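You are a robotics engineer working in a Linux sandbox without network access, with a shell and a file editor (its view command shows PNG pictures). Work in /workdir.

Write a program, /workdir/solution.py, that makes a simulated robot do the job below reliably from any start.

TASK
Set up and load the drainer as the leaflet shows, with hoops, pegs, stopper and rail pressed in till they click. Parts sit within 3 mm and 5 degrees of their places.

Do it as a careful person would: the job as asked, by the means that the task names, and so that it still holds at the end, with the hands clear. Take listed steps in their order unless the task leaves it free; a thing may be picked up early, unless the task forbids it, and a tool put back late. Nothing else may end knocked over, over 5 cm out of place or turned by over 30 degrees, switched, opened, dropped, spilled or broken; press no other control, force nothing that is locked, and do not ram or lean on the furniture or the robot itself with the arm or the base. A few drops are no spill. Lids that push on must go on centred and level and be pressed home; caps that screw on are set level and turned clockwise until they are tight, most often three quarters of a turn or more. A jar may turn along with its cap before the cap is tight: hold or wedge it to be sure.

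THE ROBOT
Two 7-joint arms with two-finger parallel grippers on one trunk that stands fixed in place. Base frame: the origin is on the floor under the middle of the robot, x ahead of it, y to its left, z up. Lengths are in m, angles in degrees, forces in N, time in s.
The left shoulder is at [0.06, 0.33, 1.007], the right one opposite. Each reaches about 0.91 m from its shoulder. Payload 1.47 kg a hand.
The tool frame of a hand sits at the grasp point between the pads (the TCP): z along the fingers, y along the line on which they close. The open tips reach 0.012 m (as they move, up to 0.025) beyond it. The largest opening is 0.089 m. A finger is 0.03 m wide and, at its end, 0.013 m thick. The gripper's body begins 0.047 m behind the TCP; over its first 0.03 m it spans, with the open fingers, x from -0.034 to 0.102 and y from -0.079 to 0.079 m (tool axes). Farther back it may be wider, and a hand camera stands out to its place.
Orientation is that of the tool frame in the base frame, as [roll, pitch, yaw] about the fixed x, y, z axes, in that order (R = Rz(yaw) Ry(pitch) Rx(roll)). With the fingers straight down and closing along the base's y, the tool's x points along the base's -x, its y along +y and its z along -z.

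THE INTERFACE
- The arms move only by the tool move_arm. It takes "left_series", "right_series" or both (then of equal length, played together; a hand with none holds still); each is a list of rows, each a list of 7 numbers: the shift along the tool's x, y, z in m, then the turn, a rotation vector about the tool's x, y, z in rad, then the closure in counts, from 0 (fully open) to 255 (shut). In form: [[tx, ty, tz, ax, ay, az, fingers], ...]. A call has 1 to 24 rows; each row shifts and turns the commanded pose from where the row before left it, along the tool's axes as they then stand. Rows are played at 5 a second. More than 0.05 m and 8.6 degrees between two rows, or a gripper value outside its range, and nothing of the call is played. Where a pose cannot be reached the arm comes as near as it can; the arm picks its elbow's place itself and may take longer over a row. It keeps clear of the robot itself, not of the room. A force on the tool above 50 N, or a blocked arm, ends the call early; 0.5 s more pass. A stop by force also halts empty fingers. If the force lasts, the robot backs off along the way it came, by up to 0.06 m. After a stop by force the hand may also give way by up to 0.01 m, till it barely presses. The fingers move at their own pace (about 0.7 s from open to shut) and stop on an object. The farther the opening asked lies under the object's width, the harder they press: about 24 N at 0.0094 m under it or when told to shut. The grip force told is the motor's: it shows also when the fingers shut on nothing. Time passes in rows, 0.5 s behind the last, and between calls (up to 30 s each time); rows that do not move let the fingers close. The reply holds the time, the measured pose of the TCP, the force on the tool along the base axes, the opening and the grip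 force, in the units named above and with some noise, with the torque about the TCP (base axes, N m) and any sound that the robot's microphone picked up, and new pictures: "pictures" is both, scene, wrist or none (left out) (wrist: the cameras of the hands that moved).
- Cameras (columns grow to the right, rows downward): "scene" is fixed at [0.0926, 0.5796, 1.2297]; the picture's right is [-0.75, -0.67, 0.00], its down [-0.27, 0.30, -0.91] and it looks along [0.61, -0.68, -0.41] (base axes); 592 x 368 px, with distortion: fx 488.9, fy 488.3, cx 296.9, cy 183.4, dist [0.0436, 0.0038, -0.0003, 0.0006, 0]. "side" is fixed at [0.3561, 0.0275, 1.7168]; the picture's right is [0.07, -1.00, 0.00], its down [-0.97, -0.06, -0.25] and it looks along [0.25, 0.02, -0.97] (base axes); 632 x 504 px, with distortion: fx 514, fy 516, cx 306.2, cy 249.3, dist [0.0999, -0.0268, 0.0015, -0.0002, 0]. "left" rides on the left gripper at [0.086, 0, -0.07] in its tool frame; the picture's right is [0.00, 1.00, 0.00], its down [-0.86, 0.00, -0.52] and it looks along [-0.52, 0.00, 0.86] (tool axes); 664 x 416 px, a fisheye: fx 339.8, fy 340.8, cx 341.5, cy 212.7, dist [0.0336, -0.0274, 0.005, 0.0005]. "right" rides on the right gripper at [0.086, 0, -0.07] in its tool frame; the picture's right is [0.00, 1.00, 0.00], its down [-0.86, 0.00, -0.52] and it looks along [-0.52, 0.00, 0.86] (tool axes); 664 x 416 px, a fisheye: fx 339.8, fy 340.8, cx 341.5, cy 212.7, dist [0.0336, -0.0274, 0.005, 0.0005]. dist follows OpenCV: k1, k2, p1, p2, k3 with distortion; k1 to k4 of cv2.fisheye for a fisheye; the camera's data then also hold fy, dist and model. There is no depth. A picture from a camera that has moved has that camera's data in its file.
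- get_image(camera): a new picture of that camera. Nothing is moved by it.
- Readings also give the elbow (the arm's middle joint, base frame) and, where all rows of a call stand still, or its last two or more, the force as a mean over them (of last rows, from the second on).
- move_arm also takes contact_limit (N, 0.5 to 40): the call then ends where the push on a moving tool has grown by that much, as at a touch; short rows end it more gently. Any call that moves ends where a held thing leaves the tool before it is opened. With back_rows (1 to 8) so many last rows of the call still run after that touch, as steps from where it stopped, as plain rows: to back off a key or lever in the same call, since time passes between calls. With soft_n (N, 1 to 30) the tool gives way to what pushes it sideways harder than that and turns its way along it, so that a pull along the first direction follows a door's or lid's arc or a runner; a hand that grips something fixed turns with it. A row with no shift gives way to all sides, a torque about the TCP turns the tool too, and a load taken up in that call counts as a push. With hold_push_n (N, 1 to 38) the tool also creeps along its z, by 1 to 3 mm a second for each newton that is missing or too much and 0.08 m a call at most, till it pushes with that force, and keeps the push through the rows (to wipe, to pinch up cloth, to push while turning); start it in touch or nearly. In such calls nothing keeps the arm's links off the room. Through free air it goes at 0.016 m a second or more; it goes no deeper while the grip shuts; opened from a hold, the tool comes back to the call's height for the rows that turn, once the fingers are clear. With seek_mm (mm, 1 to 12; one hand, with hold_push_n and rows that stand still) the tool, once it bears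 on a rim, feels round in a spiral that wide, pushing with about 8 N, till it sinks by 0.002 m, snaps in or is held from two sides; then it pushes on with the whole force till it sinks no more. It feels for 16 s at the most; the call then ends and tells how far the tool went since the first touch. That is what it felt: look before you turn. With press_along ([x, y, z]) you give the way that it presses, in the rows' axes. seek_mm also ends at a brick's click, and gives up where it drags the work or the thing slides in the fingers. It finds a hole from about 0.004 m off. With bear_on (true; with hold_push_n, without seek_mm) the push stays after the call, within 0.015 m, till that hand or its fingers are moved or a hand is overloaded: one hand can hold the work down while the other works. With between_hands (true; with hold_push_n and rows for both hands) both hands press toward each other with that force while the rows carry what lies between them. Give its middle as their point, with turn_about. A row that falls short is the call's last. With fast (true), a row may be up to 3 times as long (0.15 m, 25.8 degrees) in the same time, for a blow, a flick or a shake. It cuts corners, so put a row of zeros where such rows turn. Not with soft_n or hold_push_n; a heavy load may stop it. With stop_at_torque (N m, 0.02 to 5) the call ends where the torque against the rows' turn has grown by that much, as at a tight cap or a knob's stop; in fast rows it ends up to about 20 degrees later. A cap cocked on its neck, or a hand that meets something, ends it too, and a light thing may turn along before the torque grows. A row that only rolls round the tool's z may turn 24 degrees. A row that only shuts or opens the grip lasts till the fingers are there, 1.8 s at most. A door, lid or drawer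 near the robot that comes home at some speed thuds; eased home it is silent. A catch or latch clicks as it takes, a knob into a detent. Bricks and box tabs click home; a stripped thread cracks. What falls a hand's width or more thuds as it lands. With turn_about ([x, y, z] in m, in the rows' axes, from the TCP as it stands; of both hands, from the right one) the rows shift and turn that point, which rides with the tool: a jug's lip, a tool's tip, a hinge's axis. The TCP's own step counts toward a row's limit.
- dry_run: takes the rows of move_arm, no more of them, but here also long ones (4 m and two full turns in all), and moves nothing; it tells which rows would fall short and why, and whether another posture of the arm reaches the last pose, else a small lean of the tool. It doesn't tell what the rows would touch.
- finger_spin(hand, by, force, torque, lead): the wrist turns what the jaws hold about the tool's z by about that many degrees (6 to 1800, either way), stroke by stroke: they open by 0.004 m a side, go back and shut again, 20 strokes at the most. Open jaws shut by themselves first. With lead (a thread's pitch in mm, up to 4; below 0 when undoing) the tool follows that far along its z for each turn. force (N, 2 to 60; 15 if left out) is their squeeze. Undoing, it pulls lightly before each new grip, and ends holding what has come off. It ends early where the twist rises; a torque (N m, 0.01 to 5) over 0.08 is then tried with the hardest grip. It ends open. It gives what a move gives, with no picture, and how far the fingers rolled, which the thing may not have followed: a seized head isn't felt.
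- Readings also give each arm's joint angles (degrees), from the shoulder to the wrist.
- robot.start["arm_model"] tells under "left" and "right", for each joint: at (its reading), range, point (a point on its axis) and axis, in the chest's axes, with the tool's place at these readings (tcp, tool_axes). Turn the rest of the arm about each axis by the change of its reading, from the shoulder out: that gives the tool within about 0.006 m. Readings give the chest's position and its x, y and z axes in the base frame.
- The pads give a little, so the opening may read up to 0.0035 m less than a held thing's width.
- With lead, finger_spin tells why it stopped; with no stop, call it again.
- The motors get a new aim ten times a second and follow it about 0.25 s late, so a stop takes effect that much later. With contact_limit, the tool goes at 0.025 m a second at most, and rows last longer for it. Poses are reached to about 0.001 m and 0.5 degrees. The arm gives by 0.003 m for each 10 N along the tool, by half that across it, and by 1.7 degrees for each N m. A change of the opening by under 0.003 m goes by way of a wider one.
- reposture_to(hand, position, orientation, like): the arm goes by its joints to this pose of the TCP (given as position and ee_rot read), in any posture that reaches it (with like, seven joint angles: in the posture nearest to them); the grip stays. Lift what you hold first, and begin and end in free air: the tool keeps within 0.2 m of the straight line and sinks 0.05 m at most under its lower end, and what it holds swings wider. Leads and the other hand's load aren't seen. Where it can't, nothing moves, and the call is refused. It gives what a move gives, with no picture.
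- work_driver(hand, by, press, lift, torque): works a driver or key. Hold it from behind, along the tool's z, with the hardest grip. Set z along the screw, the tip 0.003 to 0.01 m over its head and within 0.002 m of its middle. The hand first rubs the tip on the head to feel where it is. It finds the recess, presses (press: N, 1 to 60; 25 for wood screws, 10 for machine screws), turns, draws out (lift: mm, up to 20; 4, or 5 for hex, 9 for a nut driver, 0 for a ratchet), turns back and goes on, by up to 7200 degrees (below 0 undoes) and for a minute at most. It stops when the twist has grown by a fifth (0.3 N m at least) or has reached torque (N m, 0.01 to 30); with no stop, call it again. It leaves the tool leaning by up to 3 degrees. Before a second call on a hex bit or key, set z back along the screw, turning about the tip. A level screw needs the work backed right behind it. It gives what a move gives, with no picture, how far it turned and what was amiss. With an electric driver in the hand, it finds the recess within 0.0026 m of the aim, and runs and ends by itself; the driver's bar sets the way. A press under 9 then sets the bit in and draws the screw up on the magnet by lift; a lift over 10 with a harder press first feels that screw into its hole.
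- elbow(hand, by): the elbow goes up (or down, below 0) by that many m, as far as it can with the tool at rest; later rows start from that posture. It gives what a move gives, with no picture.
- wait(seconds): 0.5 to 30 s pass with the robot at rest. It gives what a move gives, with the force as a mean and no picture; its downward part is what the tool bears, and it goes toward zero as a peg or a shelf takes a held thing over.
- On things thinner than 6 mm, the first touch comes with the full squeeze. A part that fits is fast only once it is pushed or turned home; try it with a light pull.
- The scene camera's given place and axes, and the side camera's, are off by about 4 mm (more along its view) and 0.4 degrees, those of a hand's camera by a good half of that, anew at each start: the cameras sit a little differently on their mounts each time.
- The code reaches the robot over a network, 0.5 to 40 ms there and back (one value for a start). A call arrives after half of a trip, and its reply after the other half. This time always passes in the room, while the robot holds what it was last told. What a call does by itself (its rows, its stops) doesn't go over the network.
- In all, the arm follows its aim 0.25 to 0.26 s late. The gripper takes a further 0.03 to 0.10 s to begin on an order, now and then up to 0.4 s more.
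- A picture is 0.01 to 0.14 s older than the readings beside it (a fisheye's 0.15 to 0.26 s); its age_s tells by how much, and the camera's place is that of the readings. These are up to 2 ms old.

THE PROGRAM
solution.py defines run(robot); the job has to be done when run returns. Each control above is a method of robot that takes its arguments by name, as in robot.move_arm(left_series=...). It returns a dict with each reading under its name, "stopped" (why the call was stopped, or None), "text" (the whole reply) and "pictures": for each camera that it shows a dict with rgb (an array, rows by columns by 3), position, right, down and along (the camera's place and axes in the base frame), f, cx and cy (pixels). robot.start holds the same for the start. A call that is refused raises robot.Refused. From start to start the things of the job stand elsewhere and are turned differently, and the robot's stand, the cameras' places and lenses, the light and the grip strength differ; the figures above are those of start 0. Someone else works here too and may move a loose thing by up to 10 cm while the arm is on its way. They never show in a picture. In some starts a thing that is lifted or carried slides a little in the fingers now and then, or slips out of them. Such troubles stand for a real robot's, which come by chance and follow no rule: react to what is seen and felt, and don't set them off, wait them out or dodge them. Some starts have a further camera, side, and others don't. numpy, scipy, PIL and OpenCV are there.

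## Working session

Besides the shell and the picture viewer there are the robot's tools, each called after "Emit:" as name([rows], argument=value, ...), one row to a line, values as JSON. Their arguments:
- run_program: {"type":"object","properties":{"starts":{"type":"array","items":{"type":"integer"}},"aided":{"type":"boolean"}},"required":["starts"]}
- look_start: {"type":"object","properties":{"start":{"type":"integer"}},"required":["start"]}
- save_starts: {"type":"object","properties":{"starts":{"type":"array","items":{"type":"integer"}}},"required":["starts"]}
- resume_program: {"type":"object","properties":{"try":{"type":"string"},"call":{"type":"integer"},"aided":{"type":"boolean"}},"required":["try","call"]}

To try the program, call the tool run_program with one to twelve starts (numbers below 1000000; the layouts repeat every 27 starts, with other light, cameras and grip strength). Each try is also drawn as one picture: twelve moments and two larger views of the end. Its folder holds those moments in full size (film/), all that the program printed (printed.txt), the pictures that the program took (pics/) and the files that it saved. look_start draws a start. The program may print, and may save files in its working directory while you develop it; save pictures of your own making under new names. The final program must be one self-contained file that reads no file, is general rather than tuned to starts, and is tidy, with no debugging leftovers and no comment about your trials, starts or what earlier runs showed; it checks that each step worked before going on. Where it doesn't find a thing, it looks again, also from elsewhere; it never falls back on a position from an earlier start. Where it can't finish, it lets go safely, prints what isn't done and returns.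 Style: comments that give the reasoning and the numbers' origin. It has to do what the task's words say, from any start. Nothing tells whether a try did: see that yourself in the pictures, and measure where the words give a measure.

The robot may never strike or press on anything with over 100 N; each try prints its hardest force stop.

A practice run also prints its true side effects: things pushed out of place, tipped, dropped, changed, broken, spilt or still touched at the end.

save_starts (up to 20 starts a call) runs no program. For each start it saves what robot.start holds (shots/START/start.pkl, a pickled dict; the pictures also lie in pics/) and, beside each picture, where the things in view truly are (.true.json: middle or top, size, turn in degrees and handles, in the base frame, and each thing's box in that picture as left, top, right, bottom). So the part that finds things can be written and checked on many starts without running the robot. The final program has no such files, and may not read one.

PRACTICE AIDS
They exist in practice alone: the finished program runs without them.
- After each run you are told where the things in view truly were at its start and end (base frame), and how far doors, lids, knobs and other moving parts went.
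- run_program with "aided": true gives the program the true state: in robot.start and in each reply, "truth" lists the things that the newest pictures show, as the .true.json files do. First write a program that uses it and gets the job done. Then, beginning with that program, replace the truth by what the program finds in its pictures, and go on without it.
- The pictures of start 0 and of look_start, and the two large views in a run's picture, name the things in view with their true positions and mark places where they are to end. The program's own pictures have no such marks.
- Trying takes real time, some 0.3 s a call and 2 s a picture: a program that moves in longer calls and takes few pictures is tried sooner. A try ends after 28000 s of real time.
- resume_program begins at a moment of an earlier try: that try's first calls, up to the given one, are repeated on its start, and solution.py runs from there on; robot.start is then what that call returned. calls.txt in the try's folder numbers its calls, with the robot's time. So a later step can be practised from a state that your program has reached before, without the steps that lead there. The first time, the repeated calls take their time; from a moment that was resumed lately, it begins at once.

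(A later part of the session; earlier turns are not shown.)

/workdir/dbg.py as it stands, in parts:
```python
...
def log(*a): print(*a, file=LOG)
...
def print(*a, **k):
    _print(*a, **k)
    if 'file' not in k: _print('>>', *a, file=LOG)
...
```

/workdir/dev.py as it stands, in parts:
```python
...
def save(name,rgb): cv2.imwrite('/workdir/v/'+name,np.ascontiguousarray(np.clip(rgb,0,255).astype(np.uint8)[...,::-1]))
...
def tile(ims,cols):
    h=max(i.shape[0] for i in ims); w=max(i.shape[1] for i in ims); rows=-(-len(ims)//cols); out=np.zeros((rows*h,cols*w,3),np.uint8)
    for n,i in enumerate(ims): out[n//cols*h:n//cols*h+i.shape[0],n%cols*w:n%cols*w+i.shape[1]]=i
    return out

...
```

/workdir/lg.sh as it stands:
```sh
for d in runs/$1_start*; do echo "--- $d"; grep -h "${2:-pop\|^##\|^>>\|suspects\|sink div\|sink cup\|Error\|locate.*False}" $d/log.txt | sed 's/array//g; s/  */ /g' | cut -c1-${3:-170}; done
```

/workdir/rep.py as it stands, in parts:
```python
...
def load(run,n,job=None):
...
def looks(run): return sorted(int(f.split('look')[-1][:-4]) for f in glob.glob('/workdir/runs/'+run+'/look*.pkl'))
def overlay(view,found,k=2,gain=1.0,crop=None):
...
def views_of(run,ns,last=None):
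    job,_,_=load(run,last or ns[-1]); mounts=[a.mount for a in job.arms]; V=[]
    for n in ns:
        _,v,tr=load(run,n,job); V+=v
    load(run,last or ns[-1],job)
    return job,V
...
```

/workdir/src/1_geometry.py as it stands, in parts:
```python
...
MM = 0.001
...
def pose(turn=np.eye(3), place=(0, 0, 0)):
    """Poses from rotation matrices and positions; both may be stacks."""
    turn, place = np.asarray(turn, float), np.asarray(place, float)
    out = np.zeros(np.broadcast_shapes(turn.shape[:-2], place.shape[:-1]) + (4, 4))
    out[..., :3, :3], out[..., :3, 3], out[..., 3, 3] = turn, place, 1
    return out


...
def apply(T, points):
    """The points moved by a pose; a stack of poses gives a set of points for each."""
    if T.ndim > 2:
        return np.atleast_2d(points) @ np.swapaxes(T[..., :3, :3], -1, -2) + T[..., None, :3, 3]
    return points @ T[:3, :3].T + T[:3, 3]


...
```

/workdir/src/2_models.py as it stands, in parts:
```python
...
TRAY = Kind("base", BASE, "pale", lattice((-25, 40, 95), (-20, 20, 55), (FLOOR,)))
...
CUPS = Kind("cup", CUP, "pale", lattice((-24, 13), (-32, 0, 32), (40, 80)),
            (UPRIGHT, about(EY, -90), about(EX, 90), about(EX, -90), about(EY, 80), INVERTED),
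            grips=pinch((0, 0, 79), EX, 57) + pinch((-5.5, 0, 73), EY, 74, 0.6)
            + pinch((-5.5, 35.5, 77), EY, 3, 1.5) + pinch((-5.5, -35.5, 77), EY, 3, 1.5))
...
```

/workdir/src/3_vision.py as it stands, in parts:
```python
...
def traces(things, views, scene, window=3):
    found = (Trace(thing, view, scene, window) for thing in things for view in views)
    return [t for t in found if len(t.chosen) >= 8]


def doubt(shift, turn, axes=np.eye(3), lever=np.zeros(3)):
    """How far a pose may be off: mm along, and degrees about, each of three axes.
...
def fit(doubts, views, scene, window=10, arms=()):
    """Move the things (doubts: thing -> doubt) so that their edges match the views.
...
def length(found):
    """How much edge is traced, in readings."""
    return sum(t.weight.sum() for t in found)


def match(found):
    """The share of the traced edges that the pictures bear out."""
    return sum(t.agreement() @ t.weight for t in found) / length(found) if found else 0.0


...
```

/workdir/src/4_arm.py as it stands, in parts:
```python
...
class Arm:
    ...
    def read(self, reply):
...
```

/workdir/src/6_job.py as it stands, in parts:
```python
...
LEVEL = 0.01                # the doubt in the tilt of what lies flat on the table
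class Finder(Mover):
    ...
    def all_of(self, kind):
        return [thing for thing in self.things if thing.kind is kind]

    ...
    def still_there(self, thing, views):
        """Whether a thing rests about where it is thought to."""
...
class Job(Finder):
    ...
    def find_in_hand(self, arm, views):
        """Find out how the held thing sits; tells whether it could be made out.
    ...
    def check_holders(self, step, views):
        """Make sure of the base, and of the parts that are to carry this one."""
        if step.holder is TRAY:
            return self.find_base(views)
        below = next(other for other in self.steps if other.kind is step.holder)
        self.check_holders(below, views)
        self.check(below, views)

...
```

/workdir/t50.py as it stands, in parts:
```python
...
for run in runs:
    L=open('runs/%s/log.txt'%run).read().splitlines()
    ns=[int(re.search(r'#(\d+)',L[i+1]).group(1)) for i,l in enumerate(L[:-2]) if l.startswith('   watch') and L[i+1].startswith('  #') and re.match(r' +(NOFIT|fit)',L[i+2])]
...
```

Emit:
run_program(starts=[0,1,3,7], aided=true)

```text
start 0: the program ran to its end; ended at 713 s after 342 calls; force stops 0; side effects: none; picture: runs/040_start0/film.png
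truly, at the start (base frame, m): drainer base middle [0.701, -0.005, 0.767], turned -90.0 degrees; hooked cutlery cup middle [0.711, -0.283, 0.796], turned 17.0 degrees; cup divider middle [0.593, -0.141, 0.756], turned 25.0 degrees; saucer middle [0.716, 0.191, 0.813], turned -90.0 degrees; saucer middle [0.716, 0.256, 0.813], turned -90.0 degrees; amber tea glass middle [0.571, 0.185, 0.788], turned -90.0 degrees; amber tea glass middle [0.571, 0.275, 0.788], turned -90.0 degrees; saucer hoop middle [0.561, 0.105, 0.791], turned -90.0 degrees; saucer hoop middle [0.561, 0.06, 0.791], turned -90.0 degrees; saucer hoop middle [0.561, 0.015, 0.791], turned -90.0 degrees; orange peg middle [0.561, -0.035, 0.781], turned -90.0 degrees; orange peg middle [0.561, -0.08, 0.781], turned -90.0 degrees; black drain stopper middle [0.607, -0.322, 0.764], turned 60.0 degrees; steel rail middle [0.711, -0.19, 0.812], turned -90.0 degrees
truly, at the end (base frame, m): drainer base middle [0.701, -0.005, 0.767], turned -90.0 degrees; hooked cutlery cup middle [0.717, -0.101, 0.831], turned -90.0 degrees; cup divider middle [0.717, -0.095, 0.841], turned 91.0 degrees; saucer middle [0.701, 0.091, 0.833], turned -12.0 degrees; saucer middle [0.701, 0.061, 0.833], turned -11.0 degrees; amber tea glass middle [0.738, -0.011, 0.796], turned -120.0 degrees; amber tea glass middle [0.667, -0.014, 0.796], turned -109.0 degrees; saucer hoop middle [0.701, 0.045, 0.799], turned -90.0 degrees; saucer hoop middle [0.701, 0.075, 0.799], turned -90.0 degrees; saucer hoop middle [0.701, 0.105, 0.799], turned -90.0 degrees; orange peg middle [0.666, -0.013, 0.789], turned -91.0 degrees; orange peg middle [0.736, -0.013, 0.789], turned -58.0 degrees; black drain stopper middle [0.649, -0.08,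 0.772], turned 90.0 degrees; steel rail middle [0.716, -0.122, 0.82], turned -90.0 degrees; red checked tea towel middle [0.69, 0.488, 0.759]; yellow dish cloth middle [0.746, -0.464, 0.762]
The drainer is set up and loaded.

start 1: the program ran to its end; ended at 872 s after 389 calls; force stops 0; side effects: none; picture: runs/040_start1/film.png
truly, at the start (base frame, m): drainer base middle [0.701, -0.105, 0.767], turned -90.0 degrees; hooked cutlery cup middle [0.745, -0.389, 0.796], turned 143.0 degrees; cup divider middle [0.566, -0.303, 0.756], turned 86.0 degrees; saucer middle [0.716, 0.091, 0.813], turned -90.0 degrees; saucer middle [0.716, 0.156, 0.813], turned -90.0 degrees; amber tea glass middle [0.571, 0.085, 0.788], turned -90.0 degrees; amber tea glass middle [0.571, 0.175, 0.788], turned -90.0 degrees; saucer hoop middle [0.561, 0.005, 0.791], turned -90.0 degrees; saucer hoop middle [0.561, -0.04, 0.791], turned -90.0 degrees; saucer hoop middle [0.561, -0.085, 0.791], turned -90.0 degrees; orange peg middle [0.561, -0.135, 0.781], turned -90.0 degrees; orange peg middle [0.561, -0.18, 0.781], turned -90.0 degrees; black drain stopper middle [0.615, -0.371, 0.764], turned 114.0 degrees; steel rail middle [0.711, -0.29, 0.812], turned -90.0 degrees; brown parts board middle [0.656, -0.105, 0.778], turned -90.0 degrees
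truly, at the end (base frame, m): drainer base middle [0.701, -0.105, 0.767], turned -90.0 degrees; hooked cutlery cup middle [0.717, -0.201, 0.831], turned -90.0 degrees; cup divider middle [0.716, -0.194, 0.841], turned 90.0 degrees; saucer middle [0.701, -0.008, 0.833], turned -172.0 degrees; saucer middle [0.701, -0.038, 0.833], turned -174.0 degrees; amber tea glass middle [0.735, -0.113, 0.796], turned -120.0 degrees; amber tea glass middle [0.665, -0.112, 0.796], turned -119.0 degrees; saucer hoop middle [0.701, -0.025, 0.799], turned -90.0 degrees; saucer hoop middle [0.701, -0.055, 0.799], turned -90.0 degrees; saucer hoop middle [0.701, 0.005, 0.799], turned -90.0 degrees; orange peg middle [0.736, -0.113, 0.789], turned -91.0 degrees; orange peg middle [0.666, -0.113, 0.789], turned -91.0 degrees; black drain stopper middle [0.649, -0.18, 0.772], turned 144.0 degrees; steel rail middle [0.716, -0.222, 0.82], turned -90.0 degrees; red checked tea towel middle [0.69, 0.388, 0.759]
divider: the left arm finds no way
divider: the divider has unclicked a part
The drainer is set up and loaded.

start 3: the program ran to its end; ended at 854 s after 375 calls; force stops 0; side effects: none; picture: runs/040_start3/film.png
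truly, at the start (base frame, m): drainer base middle [0.701, 0.045, 0.767], turned -90.0 degrees; hooked cutlery cup middle [0.75, -0.234, 0.796], turned 151.0 degrees; cup divider middle [0.646, -0.191, 0.756], turned 21.0 degrees; saucer middle [0.716, 0.241, 0.813], turned -90.0 degrees; saucer middle [0.716, 0.306, 0.813], turned -90.0 degrees; amber tea glass middle [0.571, 0.235, 0.788], turned -90.0 degrees; amber tea glass middle [0.571, 0.325, 0.788], turned -90.0 degrees; saucer hoop middle [0.561, 0.155, 0.791], turned -90.0 degrees; saucer hoop middle [0.561, 0.11, 0.791], turned -90.0 degrees; saucer hoop middle [0.561, 0.065, 0.791], turned -90.0 degrees; orange peg middle [0.561, 0.015, 0.781], turned -90.0 degrees; orange peg middle [0.561, -0.03, 0.781], turned -90.0 degrees; black drain stopper middle [0.604, -0.193, 0.764], turned 18.0 degrees; steel rail middle [0.711, -0.14, 0.812], turned -90.0 degrees; brown parts board middle [0.656, 0.045, 0.778], turned -90.0 degrees
truly, at the end (base frame, m): drainer base middle [0.701, 0.045, 0.767], turned -90.0 degrees; hooked cutlery cup middle [0.715, -0.051, 0.831], turned -90.0 degrees; cup divider middle [0.715, -0.045, 0.841], turned 90.0 degrees; saucer middle [0.701, 0.142, 0.833], turned -97.0 degrees; saucer middle [0.701, 0.112, 0.833], turned -128.0 degrees; amber tea glass middle [0.735, 0.037, 0.796], turned -86.0 degrees; amber tea glass middle [0.666, 0.037, 0.796], turned -122.0 degrees; saucer hoop middle [0.701, 0.095, 0.799], turned -90.0 degrees; saucer hoop middle [0.701, 0.125, 0.799], turned -90.0 degrees; saucer hoop middle [0.701, 0.155, 0.799], turned -90.0 degrees; orange peg middle [0.666, 0.037, 0.789], turned -90.0 degrees; orange peg middle [0.736, 0.037, 0.789], turned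 -90.0 degrees; black drain stopper middle [0.649, -0.03, 0.772], turned 18.0 degrees; steel rail middle [0.716, -0.072, 0.82], turned -90.0 degrees; red checked tea towel middle [0.69, 0.538, 0.759]; yellow dish cloth middle [0.746, -0.414, 0.762]
cup: the hand met something on its way to the cup
cup: the cup was not where it had been
The drainer is set up and loaded.

start 7: the program ran to its end; ended at 916 s after 417 calls; force stops 0; side effects: none; picture: runs/040_start7/film.png
truly, at the start (base frame, m): drainer base middle [0.701, -0.005, 0.767], turned -90.0 degrees; hooked cutlery cup middle [0.711, -0.276, 0.796], turned -90.0 degrees; cup divider middle [0.575, -0.174, 0.756], turned 63.0 degrees; saucer middle [0.716, 0.191, 0.813], turned -90.0 degrees; saucer middle [0.716, 0.256, 0.813], turned -90.0 degrees; amber tea glass middle [0.571, 0.185, 0.788], turned -90.0 degrees; amber tea glass middle [0.571, 0.275, 0.788], turned -90.0 degrees; saucer hoop middle [0.561, 0.105, 0.791], turned -90.0 degrees; saucer hoop middle [0.561, 0.06, 0.791], turned -90.0 degrees; saucer hoop middle [0.561, 0.015, 0.791], turned -90.0 degrees; orange peg middle [0.561, -0.035, 0.781], turned -90.0 degrees; orange peg middle [0.561, -0.08, 0.781], turned -90.0 degrees; black drain stopper middle [0.631, -0.196, 0.764], turned -139.0 degrees; steel rail middle [0.711, -0.19, 0.812], turned -90.0 degrees; brown parts board middle [0.656, -0.005, 0.778], turned -90.0 degrees
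truly, at the end (base frame, m): drainer base middle [0.701, -0.005, 0.767], turned -90.0 degrees; hooked cutlery cup middle [0.717, -0.101, 0.831], turned -90.0 degrees; cup divider middle [0.717, -0.094, 0.841], turned 91.0 degrees; saucer middle [0.701, 0.091, 0.833], turned -10.0 degrees; saucer middle [0.701, 0.062, 0.833], turned -13.0 degrees; amber tea glass middle [0.736, -0.013, 0.796], turned -120.0 degrees; amber tea glass middle [0.666, -0.014, 0.796], turned -119.0 degrees; saucer hoop middle [0.701, 0.045, 0.799], turned -90.0 degrees; saucer hoop middle [0.701, 0.075, 0.799], turned -90.0 degrees; saucer hoop middle [0.701, 0.105, 0.799], turned -90.0 degrees; orange peg middle [0.666, -0.013, 0.789], turned -90.0 degrees; orange peg middle [0.736, -0.013, 0.789], turned -58.0 degrees; black drain stopper middle [0.649, -0.08, 0.772], turned -139.0 degrees; steel rail middle [0.716, -0.122, 0.82], turned -90.0 degrees; red checked tea towel middle [0.69, 0.488, 0.759]; yellow dish cloth middle [0.746, -0.464, 0.762]
cup: the fingers did not close well on the cup
cup: the cup was not where it had been
divider: the divider has unclicked a part
The drainer is set up and loaded.
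```

```bash
cd /workdir; sh lg.sh 040 'pop\|^>>\|suspects\|sink div\|sink cup\|Error\|locate.*False\|NOFIT\|locate glass' 150; awk '/== step 11 /,/== step 12 /' runs/040_start0/log.txt | sed 's/  */ /g' | cut -c1-150 | tail -22
```

```text
--- runs/040_start0
 sink cup [-0.6 0.7 0.7]
 sink divider [-0.7 0.2 65.1]
 locate glass True 2.8 mm 0.1 deg
 locate glass True 0.6 mm 0.2 deg
 locate glass True 2.4 mm 0.2 deg
 locate glass True 0.6 mm 0.4 deg
>> The drainer is set up and loaded.
--- runs/040_start1
 locate rail False 4.7 mm 0.4 deg
 sink cup [-0.1 0.9 0.5]
>> divider: the left arm finds no way
 #234 t532 r n1 c3.0 p[ 692.1 -189.4 975.1] e[-0.7 0.2 0.1] F[0 0 0] w28.1 heard: pop
 suspects [('rail', ([ 716., -219., 821.]))]
>> divider: the divider has unclicked a part
 sink divider [ 0.3 -0.5 67. ]
 locate glass True 1.0 mm 0.1 deg
 locate glass True 0.9 mm 0.2 deg
 locate glass True 0.5 mm 0.2 deg
 locate glass True 1.0 mm 0.2 deg
>> The drainer is set up and loaded.
--- runs/040_start3
>> cup: the hand met something on its way to the cup
 NOFIT cup match 0.22 tint 0.13 n[45] moved [0. 0. 0.] 0.0deg err[ 13.6 -27.5 -0.7] tilt 0.1/0 cpu 0.3
>> cup: the cup was not where it had been
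 sink cup [ 0.8 -0.2 1.2]
 sink divider [-0.3 -0.8 65.2]
 locate glass True 0.8 mm 0.0 deg
 locate glass True 0.9 mm 0.2 deg
 locate glass True 0.9 mm 0.1 deg
 locate glass True 0.8 mm 0.4 deg
>> The drainer is set up and loaded.
--- runs/040_start7
 #41 t117 l n2 p[699.9 104.3 844.8] e[ 0.1 -0.5 0.3] F[0 1 0] w19.0 heard: pop
>> cup: the fingers did not close well on the cup
 NOFIT cup match 0.07 tint 0.13 n[51] moved [0. 0. 0.] 0.0deg err[ 75.3 -21.3 -1. ] tilt 0.3/0 cpu 0.3
>> cup: the cup was not where it had been
 sink cup [-0. -0.4 0.6]
 #252 t545 r n1 c3.0 p[690.2 -90.4 971.9] e[ 0.1 -0.2 -0.2] F[ 0 2 -1] w28.3 heard: pop
 suspects [('rail', ([ 716., -122., 820.]))]
>> divider: the divider has unclicked a part
 sink divider [ 0.6 0.2 66.3]
 locate glass True 1.2 mm 0.1 deg
 locate glass True 0.5 mm 0.1 deg
 locate glass True 0.8 mm 0.0 deg
 locate glass True 0.6 mm 0.5 deg
>> The drainer is set up and loaded.
 #298 t607 l n5 p[548.8 -14.7 946.8] e[-0.4 0.5 -0.2] F[0 0 0] w11.9 
 watch [-0.3 0. 0.06] cpu 1.1
 #299 t608 l n1 p[548.8 -14.6 946.9] e[-0.4 0.6 -0.1] F[0 0 1] w11.9 
 fit glass match 0.74 tint 0.46 n[13, 17] moved [-0.4 -0.8 0. ] 0.9deg err[-0. 0.1 -0.4] tilt 1.1/179 cpu 0.9
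 fit base match 0.76 tint 0.39 n[111, 63] moved [ 0.4 -0.1 0.1] 0.1deg err[ 0.9 -0.3 0.8] tilt 0.0/0 cpu 0.4
 #300 t613 r n12 c3.0 p[733.8 -18.4 863.9] e[0.5 0.5 0.8] F[ 0 -1 -1] w48.4 
 #301 t613 r n1 c3.0 p[732.7 -19.2 861.5] e[-0.6 -0.3 0.4] F[1 0 0] w48.4 
 #302 t614 r n1 c3.0 p[732.7 -19.2 861.1] e[-0.6 -0.3 -0. ] F[ 0 0 -1] w48.4 
 #303 t615 r n1 c3.0 p[732.7 -19.2 861.2] e[-0.6 -0.3 0.1] F[-1 0 -1] w48.4 
 #304 t616 r n1 c3.0 p[734.2 -18.6 860.6] e[ 0.9 0.3 -0.5] F[ 0 0 -1] w48.4 
 #305 t616 r n1 c3.0 p[734.2 -18.4 860.7] e[ 0.9 0.5 -0.4] F[ 0 1 -1] w48.4 
 #306 t617 r n1 c3.0 p[733.6 -19.1 860.4] e[ 0.3 -0.2 -0.7] F[ 0 0 -1] w48.4 
 aim glass True [ 0.1 0. 17.3]
 #307 t622 r n23 c2 p[734. -18.8 843. ] F[ 0 -1 0] w48.4 TOUCH21 
 land glass True [-0.2 0.4 -0.1]
 #308 t623 r n2 p[733.9 -19. 843. ] e[-0.1 -0.2 0. ] F[0 0 0] w55.3 
 #309 t625 r n5 p[729. -28.1 910.8] e[-0.2 -0.8 -0.3] F[0 0 1] w55.3 
 #310 t626 l n1 p[548.8 -14.5 946.9] e[-0.4 0.7 -0.1] F[0 0 0] w11.9 
 fit base match 0.77 tint 0.40 n[104, 66] moved [0.3 0.2 0.1] 0.1deg err[ 0.9 -0. 0.8] tilt 0.0/0 cpu 0.7
 fit glass match 0.76 tint 0.62 n[12, 11] moved [ 1.7 2.2 -0.5] 0.1deg err[ 0.3 -0. -0.1] tilt 0.1/180 cpu 0.1
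 locate glass True 2.8 mm 0.1 deg
== step 12 glass call 310 t626
```

```bash
cd /workdir; for s in 3 7; do awk '/== step 7 /,/== step 8 /' runs/040_start$s/log.txt | sed 's/  */ /g' | cut -c1-150 | grep -v "fit base\|admit" | head -24; echo; done
```

```text
== step 7 cup call 189 t405
 fetch cup right cost 0.9 w57+12 z[ 0.09 0.15 -0.98] x[0.48 0.86 0.17]
 #190 t419 r n13 p[ 748.4 -241.9 907.1] e[ 0.9 -2. -1.6] F[0 0 0] w11.8 
 #191 t420 r n2 p[ 748.4 -241.8 907.3] e[ 0.9 -1.9 -1.4] F[0 0 0] w68.9 
 #192 t421 r n1 p[ 748.4 -241.8 907.2] e[ 0.9 -1.9 -1.5] F[0 0 0] w68.9 
 fit cup match 0.84 tint 0.48 n[51] moved [0.1 0.3 0.1] 0.2deg err[ 0.6 -0.5 -0.7] tilt 0.1/0 cpu 0.2
 #193 t424 r n9 c3.0 p[ 748.6 -241.2 863.2] e[ 0.8 -1.5 -0.6] F[ 0 -1 0] w68.9 
 #194 t425 r n5 c3.0 p[ 749.1 -240. 860.1] F[-1 0 1] w68.9 TOUCH3 
 #195 t426 r n5 p[ 745.6 -244.6 927.6] e[-1.7 -1. -2.2] F[ 0 0 -1] w68.9 
>> cup: the hand met something on its way to the cup
== step 7 cup call 195 t426
 fetch cup right cost 1.6 w74+12 z[ 0.15 -0.08 -0.99] x[ 0.86 -0.47 0.17]
 #196 t439 r n17 p[ 749.3 -233.6 896.7] e[-1.6 1.1 -2.1] F[-1 0 1] w68.9 
 #197 t440 r n2 p[ 749.3 -233.6 896.6] e[-1.6 1.1 -2.2] F[1 0 0] w85.7 
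 #198 t441 r n1 p[ 749.3 -233.6 896.6] e[-1.6 1.1 -2.2] F[0 0 0] w85.7 
 NOFIT cup match 0.22 tint 0.13 n[45] moved [0. 0. 0.] 0.0deg err[ 13.6 -27.5 -0.7] tilt 0.1/0 cpu 0.3
 #199 t442 r n2 p[ 749.3 -233.6 896.6] e[-1.6 1.1 -2.2] F[-1 0 0] w89.0 
 #200 t446 r n5 p[ 747.6 -233. 894.7] e[-1.7 0.6 -1.9] F[ 0 -1 0] w89.0 
 #201 t446 r n1 p[ 747.5 -233. 894.6] e[-1.8 0.6 -2. ] F[ 0 -1 0] w89.0 
 #202 t452 r n20 p[ 670.5 -317.1 861.2] e[-1.8 -0.1 -3. ] F[ 0 -1 0] w89.0 
 #203 t453 r n1 p[ 670.4 -317.1 861. ] e[-1.9 -0.1 -3.2] F[0 0 0] w89.0 
 #204 t459 r n21 p[ 634.5 -241.4 860.2] e[-1.2 1.6 -1.9] F[0 1 0] w89.0 
 #205 t460 r n1 p[ 634.5 -241.6 859.5] e[-1.2 1.4 -2.6] F[0 0 0] w89.0 
>> cup: the cup was not where it had been

== step 7 cup call 188 t398
 fetch cup right cost 0.4 w57+12 z[ 0.17 0. -0.98] x[ 0.98 -0. 0.17]
 #189 t402 r n8 p[ 704.2 -276.1 908.2] e[-0.9 -0.5 -0.5] F[ 1 1 -1] w11.8 
 #190 t403 r n2 p[ 704.2 -276.4 908.2] e[-0.9 -0.8 -0.5] F[0 0 0] w69.2 
 #191 t404 r n1 p[ 704.2 -276.4 908.2] e[-0.9 -0.8 -0.5] F[0 0 0] w69.2 
 fit cup match 0.86 tint 0.35 n[51] moved [ 0.3 0. -0.2] 0.3deg err[ 0.3 0.7 -1. ] tilt 0.3/0 cpu 0.1
 #192 t407 r n10 c3.0 p[ 704.3 -275.6 863.2] e[-1. 0. -0.3] F[0 0 0] w69.2 
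 #193 t408 r n5 c3.0 p[ 707.6 -276. 842.6] e[-1.4 -0.4 -0.2] F[0 1 0] w69.2 
 #194 t409 r n1 c3.0 p[ 708.7 -275.1 839. ] e[-1. 0.4 0.1] F[-1 0 0] w69.2 
 #195 t410 r n1 c3.0 p[ 710.4 -275.4 839.2] e[0.7 0.1 0.3] F[0 0 0] w69.2 
 #196 t411 r n2 p[ 710.3 -275.6 839.1] e[ 0.6 -0.1 0.2] F[0 0 0] w0.0 
 #197 t413 r n2 p[ 710.3 -275.6 839.1] e[ 0.6 -0.1 0.2] F[0 0 0] w69.3 
 #198 t414 r n5 p[ 706.5 -276. 906.6] e[ 0.5 -0.3 -2.1] F[ 1 1 -1] w69.3 
>> cup: the fingers did not close well on the cup
== step 7 cup call 198 t414
 fetch cup right cost 0.4 w57+12 z[ 0.17 0. -0.98] x[ 0.98 -0.01 0.17]
 #199 t416 r n5 p[ 706.5 -276.2 908.1] e[ 1.2 -0.6 -0.4] F[ 0 0 -1] w69.3 
 #200 t417 r n1 p[ 706.5 -276.2 908.1] e[ 1.2 -0.6 -0.4] F[-1 0 0] w69.3 
 NOFIT cup match 0.07 tint 0.13 n[51] moved [0. 0. 0.] 0.0deg err[ 75.3 -21.3 -1. ] tilt 0.3/0 cpu 0.3
 #201 t418 r n2 p[ 706.5 -276.3 908.1] e[ 1.2 -0.7 -0.4] F[0 0 0] w88.8 
 #202 t421 r n5 p[ 707.1 -276.8 907. ] e[ 0.6 -0.5 -1.1] F[-1 0 0] w88.8 
 #203 t422 r n1 p[ 707.1 -276.8 907. ] e[ 0.6 -0.5 -1.1] F[ 1 -1 0] w88.8 
 #204 t427 r n17 p[ 672.6 -191.9 888.4] e[ 0.4 -0.1 0.7] F[ 0 -1 0] w88.8 
 #205 t428 r n1 p[ 672.6 -192. 888.3] e[ 0.4 -0.2 0.6] F[0 0 0] w88.8 
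```

```bash
cd /workdir; for s in 1 7; do grep -B16 -A5 "r n1 c3.0.*pop" runs/040_start$s/log.txt | sed 's/  */ /g' | cut -c1-150 | grep -v "admit"; grep "fetch divider" runs/040_start$s/log.txt; echo; done; grep -B8 -A3 "finds no way" runs/040_start1/log.txt | sed 's/  */ /g' | cut -c1-150
```

```text
 #226 t516 r n24 p[ 695. -199.8 1028.3] e[-1.2 -0.3 0.3] F[0 0 0] w28.1 
 #227 t518 r n4 p[ 696.2 -188.1 994.8] e[1. 0.3 0.2] F[ 0 -1 0] w28.1 
 #228 t522 l n13 p[717.8 -5.8 976.4] e[ 1.3 -0.2 -1.7] F[-1 0 0] w18.8 
 watch [0. 0.29 0.02] cpu 0.5
 #229 t522 l n1 p[717.8 -5.8 976.1] e[ 1.3 -0.2 -2. ] F[ 0 1 -1] w18.8 
 #230 t526 l n14 p[649.7 -11.8 961.6] e[-0.3 0.8 -0.1] F[0 0 0] w18.8 
 watch [-0.15 0.26 0.02] cpu 0.4
 #231 t527 l n1 p[649.8 -11.8 961.5] e[-0.2 0.8 -0.2] F[0 0 0] w18.8 
 fit divider match 0.89 tint 0.55 n[13, 11, 12] moved [ 1.2 0.2 -1.2] 0.9deg err[ 0.5 -0.4 -0.5] tilt 2.3/2 cpu 0.4
 fit base match 0.72 tint 0.18 n[35, 75, 8] moved [-0.7 2.8 -0.1] 0.4deg err[-0.4 2.6 0.9] tilt 0.0/0 cpu 0.4
 fit rail match 0.65 tint 0.23 n[16, 21] moved [-0.4 -0.4 -0.3] 0.5deg err[-0.5 2.2 0.6] tilt 0.3/0 cpu 0.9
 locate rail True 0.0 mm 0.0 deg
 fit cup match 0.77 tint 0.48 n[34, 36, 6] moved [ 0.8 -1.4 -1.3] 0.7deg err[-0.3 0.7 -0.4] tilt 2.1/2 cpu 0.2
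 locate cup True 2.9 mm 2.2 deg
 #232 t530 r n3 c3.0 p[ 693.3 -188.7 981.8] e[ 0.5 0.7 -0.2] F[-1 1 0] w28.1 
 #233 t531 r n1 c3.0 p[ 694.2 -189.2 977.4] e[1.4 0.4 0.4] F[0 0 1] w28.1 
 #234 t532 r n1 c3.0 p[ 692.1 -189.4 975.1] e[-0.7 0.2 0.1] F[0 0 0] w28.1 heard: pop
 suspects [('rail', array([ 716., -219., 821.]))]
 #235 t533 r n1 c3.0 p[ 692.4 -189.1 975.9] e[-0.4 0.5 0.9] F[0 1 0] w28.1 
 #236 t534 r n1 c3.0 p[ 692.4 -188.8 974.6] e[-0.4 0.8 -0.4] F[-1 0 0] w28.1 
 #237 t534 r n1 c3.0 p[ 693.3 -190. 974.8] e[ 0.5 -0.4 -0.2] F[0 0 0] w28.1 
 #238 t535 r n1 c3.0 p[ 692.9 -188.9 975.1] e[0.1 0.7 0.1] F[1 1 0] w28.1 
   fetch divider right cost 4.2 w27+12 z[-0.03  0.02 -1.  ] x[ 1.   -0.07 -0.03]
   fetch divider right cost 2.5 w27+12 z[-0.03  0.02 -1.  ] x[ 0.87 -0.5  -0.04]

 #244 t534 r n15 p[692.5 -89.5 991. ] e[-0.2 1. 0.3] F[0 0 0] w28.3 
 watch [-0. 0.28 0.04] cpu 0.6
 #245 t536 l n1 p[677.2 90.1 953.7] e[-3.3 1.4 1. ] F[0 0 0] w20.5 
 #246 t538 l n8 p[634.1 83.2 962.3] e[-3.4 0.9 -0.2] F[0 0 0] w20.5 
 watch [-0.08 0.29 0.02] cpu 0.6
 #247 t539 l n1 p[634.2 83.3 962.5] e[-3.3 1. -0. ] F[ 0 1 -1] w20.5 
 fit divider match 0.83 tint 0.33 n[13, 12, 9] moved [ 1.5 -0.4 -1.4] 0.6deg err[ 0.6 -0.5 0.1] tilt 1.8/1 cpu 0.4
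 fit base match 0.81 tint 0.36 n[123, 68, 52] moved [0. 0.2 0. ] 0.0deg err[0.5 0. 0.4] tilt 0.0/0 cpu 0.3
 fit rail match 0.71 tint 0.22 n[16, 21, 6] moved [-0. -0.1 -0.1] 0.3deg err[ 0.3 -0.2 0.3] tilt 0.2/0 cpu 0.9
 locate rail True 0.0 mm 0.0 deg
 fit cup match 0.80 tint 0.62 n[35, 35, 26] moved [ 0.5 0.5 -0.9] 0.7deg err[-0.2 -0.2 -0.4] tilt 2.2/2 cpu 0.2
 locate cup True 1.1 mm 2.2 deg
 #248 t542 r n3 c3.0 p[690.1 -90.1 980.4] e[ 0. -0.1 1.3] F[ 1 0 -1] w28.3 
 #249 t543 r n1 c3.0 p[689.9 -90.3 974.9] e[-0.2 -0.1 0.8] F[-1 0 1] w28.3 
 #250 t544 r n1 c3.0 p[689.8 -89.8 972.5] e[-0.3 0.4 0.4] F[0 0 1] w28.3 
 #251 t544 r n1 c3.0 p[690. -90.1 972.6] e[-0.1 0.1 0.5] F[-1 0 0] w28.3 
 #252 t545 r n1 c3.0 p[690.2 -90.4 971.9] e[ 0.1 -0.2 -0.2] F[ 0 2 -1] w28.3 heard: pop
 suspects [('rail', array([ 716., -122., 820.]))]
 aim divider True [ 0.4 0.6 79.9]
 #253 t546 r n1 p[689.4 -90. 991.5] e[-0.7 0.2 0.3] F[ 0 0 -1] w28.3 
 #254 t547 r n1 p[692.4 -89.6 991.8] e[-0.2 0.1 0.6] F[ 0 0 -1] w28.3 
>> divider: the divider has unclicked a part
   fetch divider right cost 2.6 w27+12 z[-0.4   0.22 -0.89] x[ 0.8  -0.4  -0.46]
   fetch divider left cost 2.3 w27+12 z[ 0.   -0.67 -0.74] x[ 0.   -0.74  0.67]

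 #218 t493 r n5 c3.0 p[ 619.6 -308.2 785.9] e[ 0.1 -0.4 -0.5] F[ 0 -1 1] w38.5 
 #219 t494 r n1 c3.0 p[ 619.9 -308.1 782.5] e[ 0.5 -0.4 0.1] F[0 0 0] w38.7 
 #220 t495 r n2 p[ 619.7 -308.2 782.3] e[ 0.3 -0.5 -0.1] F[-1 0 1] w28.1 
 #221 t496 r n3 p[ 619.4 -308.2 794.2] e[ 0. -0.5 -0.2] F[-1 0 0] w28.1 
 #222 t501 l n24 p[ 422.9 348.5 1038.8] e[-0.9 1.5 -0.2] F[-1 0 0] w18.8 
 #223 t503 l n5 p[ 419.1 421.2 1049.4] e[-0.9 1.2 -0.6] F[0 0 0] w18.8 
 #224 t506 r n9 p[ 710.1 -365.5 808. ] e[0.8 0.3 1.6] F[1 0 0] w28.1 
 #225 t510 l reposture_to n0 p[ 374.3 -32.8 1049.5] F[0 0 1] w18.8 
>> divider: the left arm finds no way
== step 8 divider call 225 t510
 #226 t516 r n24 p[ 695. -199.8 1028.3] e[-1.2 -0.3 0.3] F[0 0 0] w28.1 
 #227 t518 r n4 p[ 696.2 -188.1 994.8] e[1. 0.3 0.2] F[ 0 -1 0] w28.1 
```

```bash
cd /workdir; for s in 7 1; do grep -A40 "has unclicked a part" runs/040_start$s/log.txt | sed 's/  */ /g' | cut -c1-150 | grep -v "admit" | grep -v "^ #.* c3.0" | head -30; echo; done
```

```text
>> divider: the divider has unclicked a part
== step 6 rail call 254 t547
 #255 t552 l n19 p[ 416.1 420.8 1049.5] e[-3.9 0.8 -0.5] F[ 0 -1 0] w20.5 
 #256 t557 r n24 p[ 591.4 -112. 1031.3] e[ 0.7 -0.5 1. ] F[0 0 0] w28.3 
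 #257 t560 r n12 p[ 577.2 -116.5 809.6] e[ 1. -1.9 -0.7] F[0 0 0] w28.3 
 #258 t567 l n19 p[368.8 -47.5 887. ] e[-2.5 0.5 0.2] F[-1 0 0] w20.5 
 watch [-0.26 0.22 0.13] cpu 2.3
 #259 t568 l n1 p[368.9 -47.3 887.1] e[-2.4 0.7 0.3] F[-1 0 0] w20.5 
 fit divider match 0.86 tint 0.47 n[8, 8] moved [-0.3 -0. 0.1] 0.6deg err[ 0.7 -1. -0.2] tilt 87.2/87 cpu 0.2
 #263 t573 r n11 c2.5 p[ 577. -114.1 785.1] F[0 1 1] w28.3 TOUCH7 
 #264 t574 r n2 p[ 576.4 -114.3 784.9] e[-0.6 -0.2 -0.2] F[0 1 0] w34.6 
 #265 t575 r n5 p[ 576.1 -102.8 851.2] e[-0.6 0.4 -1.1] F[0 0 0] w34.6 
== step 6 rail call 265 t575
 #266 t579 r n14 p[ 419.8 -422.4 1052.7] e[-0.2 -2.4 2.7] F[0 0 0] w34.6 
 #267 t581 r reposture_to n0 p[ 513.6 -173.4 1050.1] F[ 0 -1 0] w34.6 
 #268 t584 r n9 p[ 660.8 -123.1 962.2] e[-0.5 -1. -1.1] F[-1 0 0] w34.6 
 #269 t585 r n2 p[ 661. -122.7 961.9] e[-0.3 -0.6 -1.4] F[0 0 0] w49.8 
 #270 t585 r n1 p[ 661. -122.7 961.9] e[-0.3 -0.6 -1.4] F[-1 0 0] w49.8 
 fit base match 0.82 tint 0.70 n[111] moved [-0.3 -0.6 -0.1] 0.0deg err[ 0.1 -0.7 0.4] tilt 0.0/0 cpu 0.2
 #272 t591 r n2 p[ 661.4 -121.9 893.2] e[ 0.1 0.3 -0.1] F[0 0 0] w4.8 
 #273 t592 r n12 c13 p[ 661.1 -121.8 891.7] F[1 0 1] w4.8 TOUCH6 heard: snap
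 press True
 #274 t594 r n2 p[ 661.2 -121.9 891.7] e[ 0.1 -0.1 0. ] F[ 0 0 -1] w12.0 
 #275 t595 r n5 p[ 662.3 -122.5 961.2] e[ 1. -0.5 -0.5] F[ 0 0 -1] w12.0 
== review
 #276 t599 r n11 p[687.3 14.8 918.8] e[ 1.1 -0.3 -1.2] F[0 0 0] w12.0 
 #277 t600 r n1 p[687.3 14.8 918.7] e[ 1.1 -0.3 -1.3] F[-1 0 0] w12.0 
 #278 t608 r n24 p[617.6 33.9 888.7] e[-0.3 0.1 1. ] F[0 0 0] w12.0 
 #279 t608 r n1 p[617.6 33.8 888.5] e[-0.3 0. 0.8] F[0 0 1] w12.0 
 #280 t616 r n24 p[ 452.3 -350.5 1026.2] e[ 1.9 -0.3 1. ] F[ 0 1 -1] w12.0 

>> divider: the divider has unclicked a part
 #242 t543 r n24 p[ 703.1 -393.4 945.7] e[ 0.2 -0.6 -0.5] F[0 0 0] w28.1 
 #243 t544 r n5 p[ 703. -392.4 808.3] e[ 0.1 0.4 -0.4] F[0 0 0] w28.1 
 #244 t550 l n23 p[ 592.7 -247.4 871.9] e[ 0.4 -0. -0.7] F[0 0 0] w18.8 
 watch [-0.03 0.21 0.14] cpu 0.6
 #245 t551 l n1 p[ 592.8 -247.3 872.2] e[ 0.5 0.1 -0.4] F[0 1 0] w18.8 
 fit divider match 0.83 tint 0.69 n[15, 12] moved [ 0.6 -1. -0.4] 2.0deg err[ 0.4 -1. 1.7] tilt 85.0/85 cpu 0.2
 #248 t555 r n11 c2.5 p[ 703. -392.8 782.4] F[-1 0 0] w28.1 TOUCH6 
 #249 t556 r n2 p[ 703. -392.8 782.4] e[0. 0. 0.] F[0 0 0] w34.6 
 #250 t558 r n5 p[ 703.2 -392.3 851.4] e[-1.1 1. -1. ] F[ 0 -1 0] w34.6 
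== step 6 rail call 250 t558
 #251 t561 r n13 p[ 419. -418.4 1049. ] e[-1. 1.6 -1. ] F[1 0 0] w34.6 
 #252 t566 l n22 p[ 422.1 421.8 1048.6] e[ 2.1 1.8 -1.4] F[0 0 0] w18.8 
 #253 t568 r reposture_to n0 p[ 532.6 -242.5 1050.9] F[ 0 0 -1] w34.6 
 #254 t570 r n8 p[ 661. -218. 963.] e[ 0. 1.6 -0.7] F[ 0 0 -1] w34.6 
 #255 t571 r n2 p[ 660.9 -218. 962.8] e[-0.1 1.6 -0.9] F[-1 1 1] w50.0 
 #256 t572 r n1 p[ 660.9 -218. 962.8] e[-0.1 1.6 -0.9] F[ 0 -1 1] w50.0 
 fit base match 0.84 tint 0.64 n[101] moved [ 0.6 -3.2 -0.1] 0.5deg err[ 0.2 -0.6 0.8] tilt 0.0/0 cpu 0.2
 #259 t578 r n2 p[ 660.6 -222.7 893.8] e[-0. -0.3 0.2] F[0 0 0] w5.4 
 #260 t580 r n12 c13 p[ 661. -222.1 892.5] F[0 0 0] w4.9 TOUCH5 heard: snap
 press True
 #261 t581 r n2 p[ 660.1 -222.5 892.7] e[-0.9 -0.4 0.2] F[1 1 0] w12.0 
 #262 t583 r n5 p[ 659.2 -223.9 963.6] e[-0.9 -1.5 0.9] F[ 0 0 -1] w12.0 
== review
 #263 t587 r n8 p[708. -94.4 922.8] e[-1.7 -0.4 0.7] F[0 0 0] w12.0 
 #264 t587 r n1 p[708. -94.7 922.6] e[-1.7 -0.7 0.5] F[ 0 -1 0] w12.0 
 #265 t594 r n18 p[620.8 -98.4 897.7] e[0.6 0. 0.9] F[-1 0 0] w12.0 
 #266 t594 r n1 p[620.9 -98.4 897.8] e[0.7 0. 1. ] F[0 0 0] w12.0 
 #267 t600 r n17 p[ 574.8 -105.4 844.3] e[-0.4 -1.2 0.5] F[-1 0 0] w12.0 
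 #268 t601 r n1 p[ 574.8 -105.4 844.4] e[-0.4 -1.2 0.6] F[0 0 0] w12.0 
```

```bash
cd /workdir; cat > t51.py <<'E'
from rep import *
job,V=views_of('040_start7',[245,247]); arm=[a for a in job.arms if a.load][0]; t=arm.load; step=job.steps[8]
job.find_in_hand(arm,V); job.check_holders(step,V); cup=job.steps[7].part
F=traces([t,cup],V,job.things); c=apply(cup.pose,np.array([-5,0,95])*MM)
ims=[overlay(v,F,5,1.0,(c,60)) for v in V]
job,V,tr=load('040_start7',191); cup=job.all_of(CUPS)[0]; job.still_there(cup,V); F=traces([cup],V,job.things)
ims+=[overlay(V[0],F,3,1.0,(apply(cup.pose,np.array([-5,0,75])*MM),100))]
save('a.png',tile(ims,2))
E
export OMP_NUM_THREADS=1; python3 t51.py
```

```text
(no output)
```

View /workdir/v/a.png

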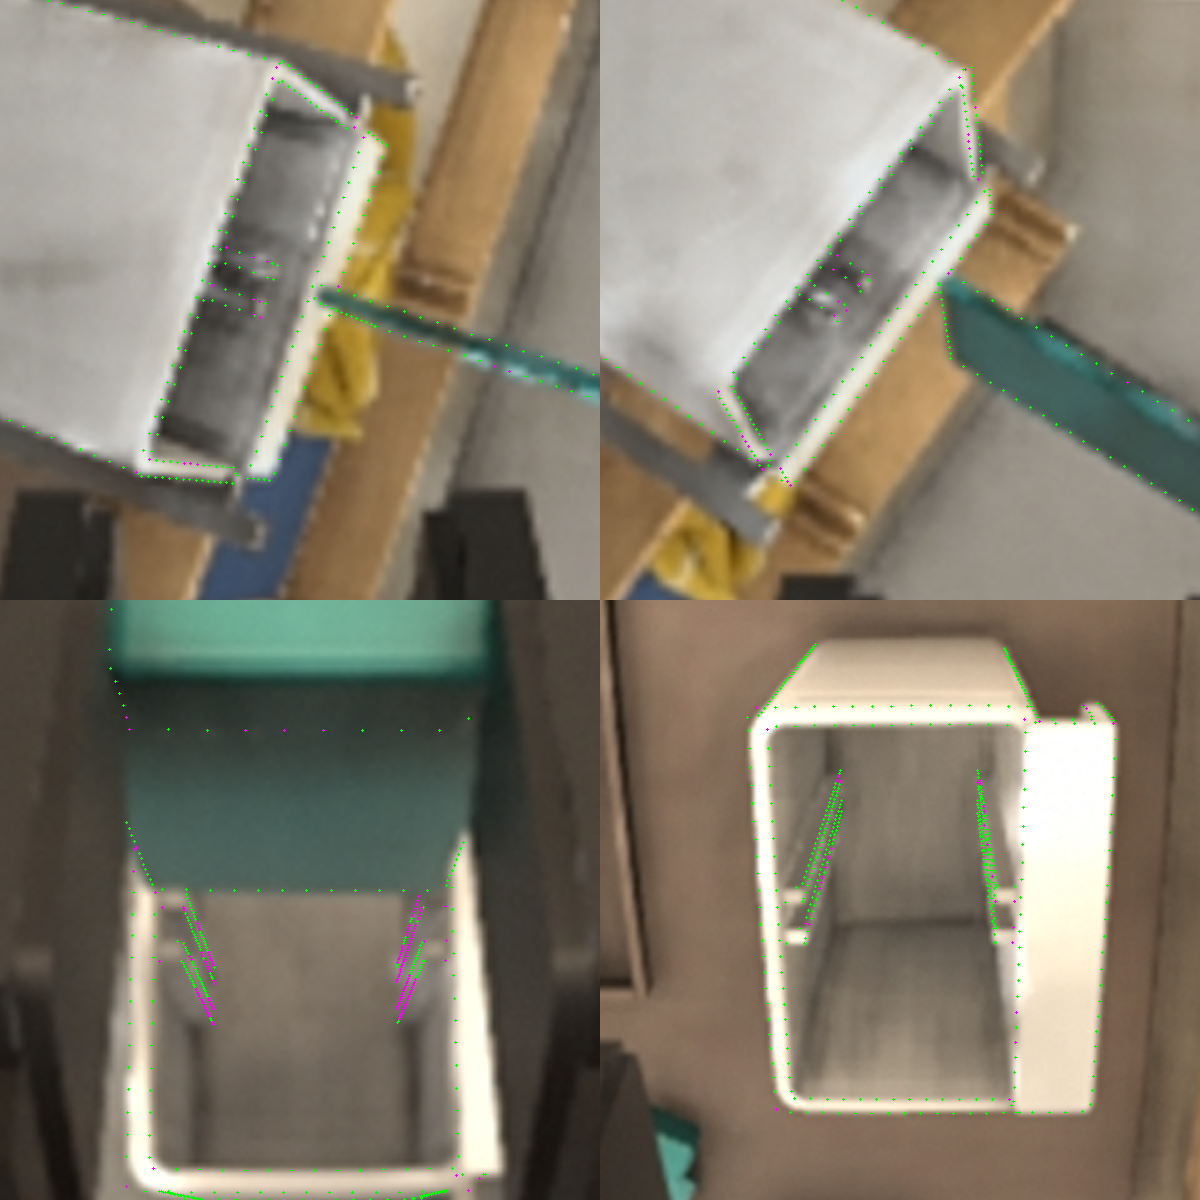

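```bash
cd /workdir; cat > t52.py <<'E'
from rep import *
import re
runs=sorted(os.path.basename(d) for d in glob.glob('runs/040_*')+glob.glob('runs/039_start[56]4'))
rows=[]
for run in runs:
    L=open('runs/%s/log.txt'%run).read().splitlines(); K=looks(run); job=None
    true=[float(x) for x in {'0':(.701,-.005),'1':(.701,-.105),'3':(.701,.045),'7':(.701,-.005),'54':(.701,-.005),'64':(.701,.095)}[run.split('start')[1]]]
    for i,l in enumerate(L):
        m=re.match(r' +fit base match .* n\[(.*?)\] moved \[(.*?)\]',l)
        if not m: continue
        mv=np.array(m.group(2).split(),float)
        if np.linalg.norm(mv)<0.9: continue
        n=int(re.search(r'#(\d+)',next(x for x in L[i::-1] if x.startswith('  #'))).group(1)); k=len(m.group(1).split(','))
        ns=[n]
        while True:
            job,V=views_of(run,ns)
            if len(V)>=k: break
            ns=[K[K.index(ns[0])-1]]+ns
        b=job.all_of(TRAY)[0]; p=b.pose; s='%s %d known%s %.2f n%d'%(run,n,((p[:2,3]-true)*1e3).round(1),match(traces([b],V,job.things)),length(traces([b],V,job.things)))
        for sp,w in ((doubt((.3,.3,.1),(LEVEL,LEVEL,.1)),5),(doubt((1.5, 1.5, 0.1), (LEVEL, LEVEL, 1)),8),(doubt((6, 6, 0.1), (LEVEL, LEVEL, 4)),24)):
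            b.pose=p; F=fit({b:sp},V,job.things,w); s+=' | %s %.2f'%(((b.pose[:2,3]-true)*1e3).round(1),match(F))
        print(s)
E
export OMP_NUM_THREADS=1; timeout 500 python3 t52.py
```

```text
039_start54 142 known[0.2 0. ] 0.72 n176 | [0.2 0.3] 0.72 | [0.2 0.8] 0.72 | [0.2 0.9] 0.72
039_start54 164 known[0.2 0.7] 0.75 n222 | [ 0.3 -0.1] 0.80 | [ 0.3 -0.3] 0.80 | [ 0.3 -0.3] 0.80
039_start54 241 known[0.3 0.2] 0.79 n121 | [ 0.3 -0.4] 0.82 | [ 0.3 -0.8] 0.82 | [ 0.3 -0.8] 0.83
039_start64 195 known[0.4 0.3] 0.61 n157 | [-0.6 -0.1] 0.74 | [-0.7 -0.3] 0.74 | [-0.7 -0.3] 0.74
039_start64 244 known[-0.2  0.5] 0.76 n126 | [0.1 0.6] 0.79 | [ 0.2 -1.4] 0.81 | [ 0.2 -1.4] 0.81
040_start0 155 known[0.3 0. ] 0.73 n178 | [0.9 0.5] 0.77 | [0.9 0.8] 0.77 | [1.  0.7] 0.77
040_start0 180 known[0.6 0.3] 0.75 n221 | [ 0.6 -0.5] 0.80 | [ 0.6 -0.6] 0.80 | [ 0.6 -0.6] 0.80
040_start0 228 known[ 0.6 -0.2] 0.73 n212 | [0.1 0.3] 0.79 | [0.  0.5] 0.80 | [0.  0.5] 0.80
040_start1 38 known[-0.1 -0.3] 0.70 n308 | [ 0.2 -1.1] 0.76 | [ 0.2 -1.2] 0.76 | [ 0.2 -1.2] 0.76
040_start1 64 known[ 0.1 -0.7] 0.64 n204 | [-0.5 -0.8] 0.70 | [-0.7  1.1] 0.71 | [-0.8  1.2] 0.71
040_start1 109 known[-0.3 -0.4] 0.63 n258 | [0.4 0.5] 0.72 | [0.4 0.6] 0.73 | [0.5 0.6] 0.73
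040_start1 231 known[ 0.3 -0.2] 0.59 n123 | [-0.3  0. ] 0.66 | [-0.4  2.6] 0.71 | [-0.4  2.6] 0.71
040_start1 256 known[-0.4  2.6] 0.63 n101 | [0.2 2.6] 0.73 | [ 0.2 -0.6] 0.85 | [ 0.2 -0.6] 0.85
040_start1 284 known[ 0.2 -0.3] 0.63 n128 | [-0.2 -0.2] 0.68 | [-0.3  2.5] 0.73 | [-0.3  2.5] 0.73
040_start1 309 known[-0.3  2.5] 0.67 n189 | [0.  2.3] 0.71 | [-0.  -0.5] 0.75 | [ 0.  -0.5] 0.75
040_start3 267 known[ 0.3 -0.3] 0.73 n159 | [0.2 0.4] 0.78 | [0.2 0.8] 0.78 | [0.2 0.7] 0.78
040_start3 276 known[ 0.3 -0.1] 0.74 n81 | [-0.1  0.6] 0.82 | [-0.1  1.2] 0.82 | [-0.2  1.2] 0.82
040_start3 290 known[0.2 0.1] 0.79 n124 | [ 0.3 -0.4] 0.81 | [ 0.4 -0.8] 0.80 | [ 0.4 -0.8] 0.80
```

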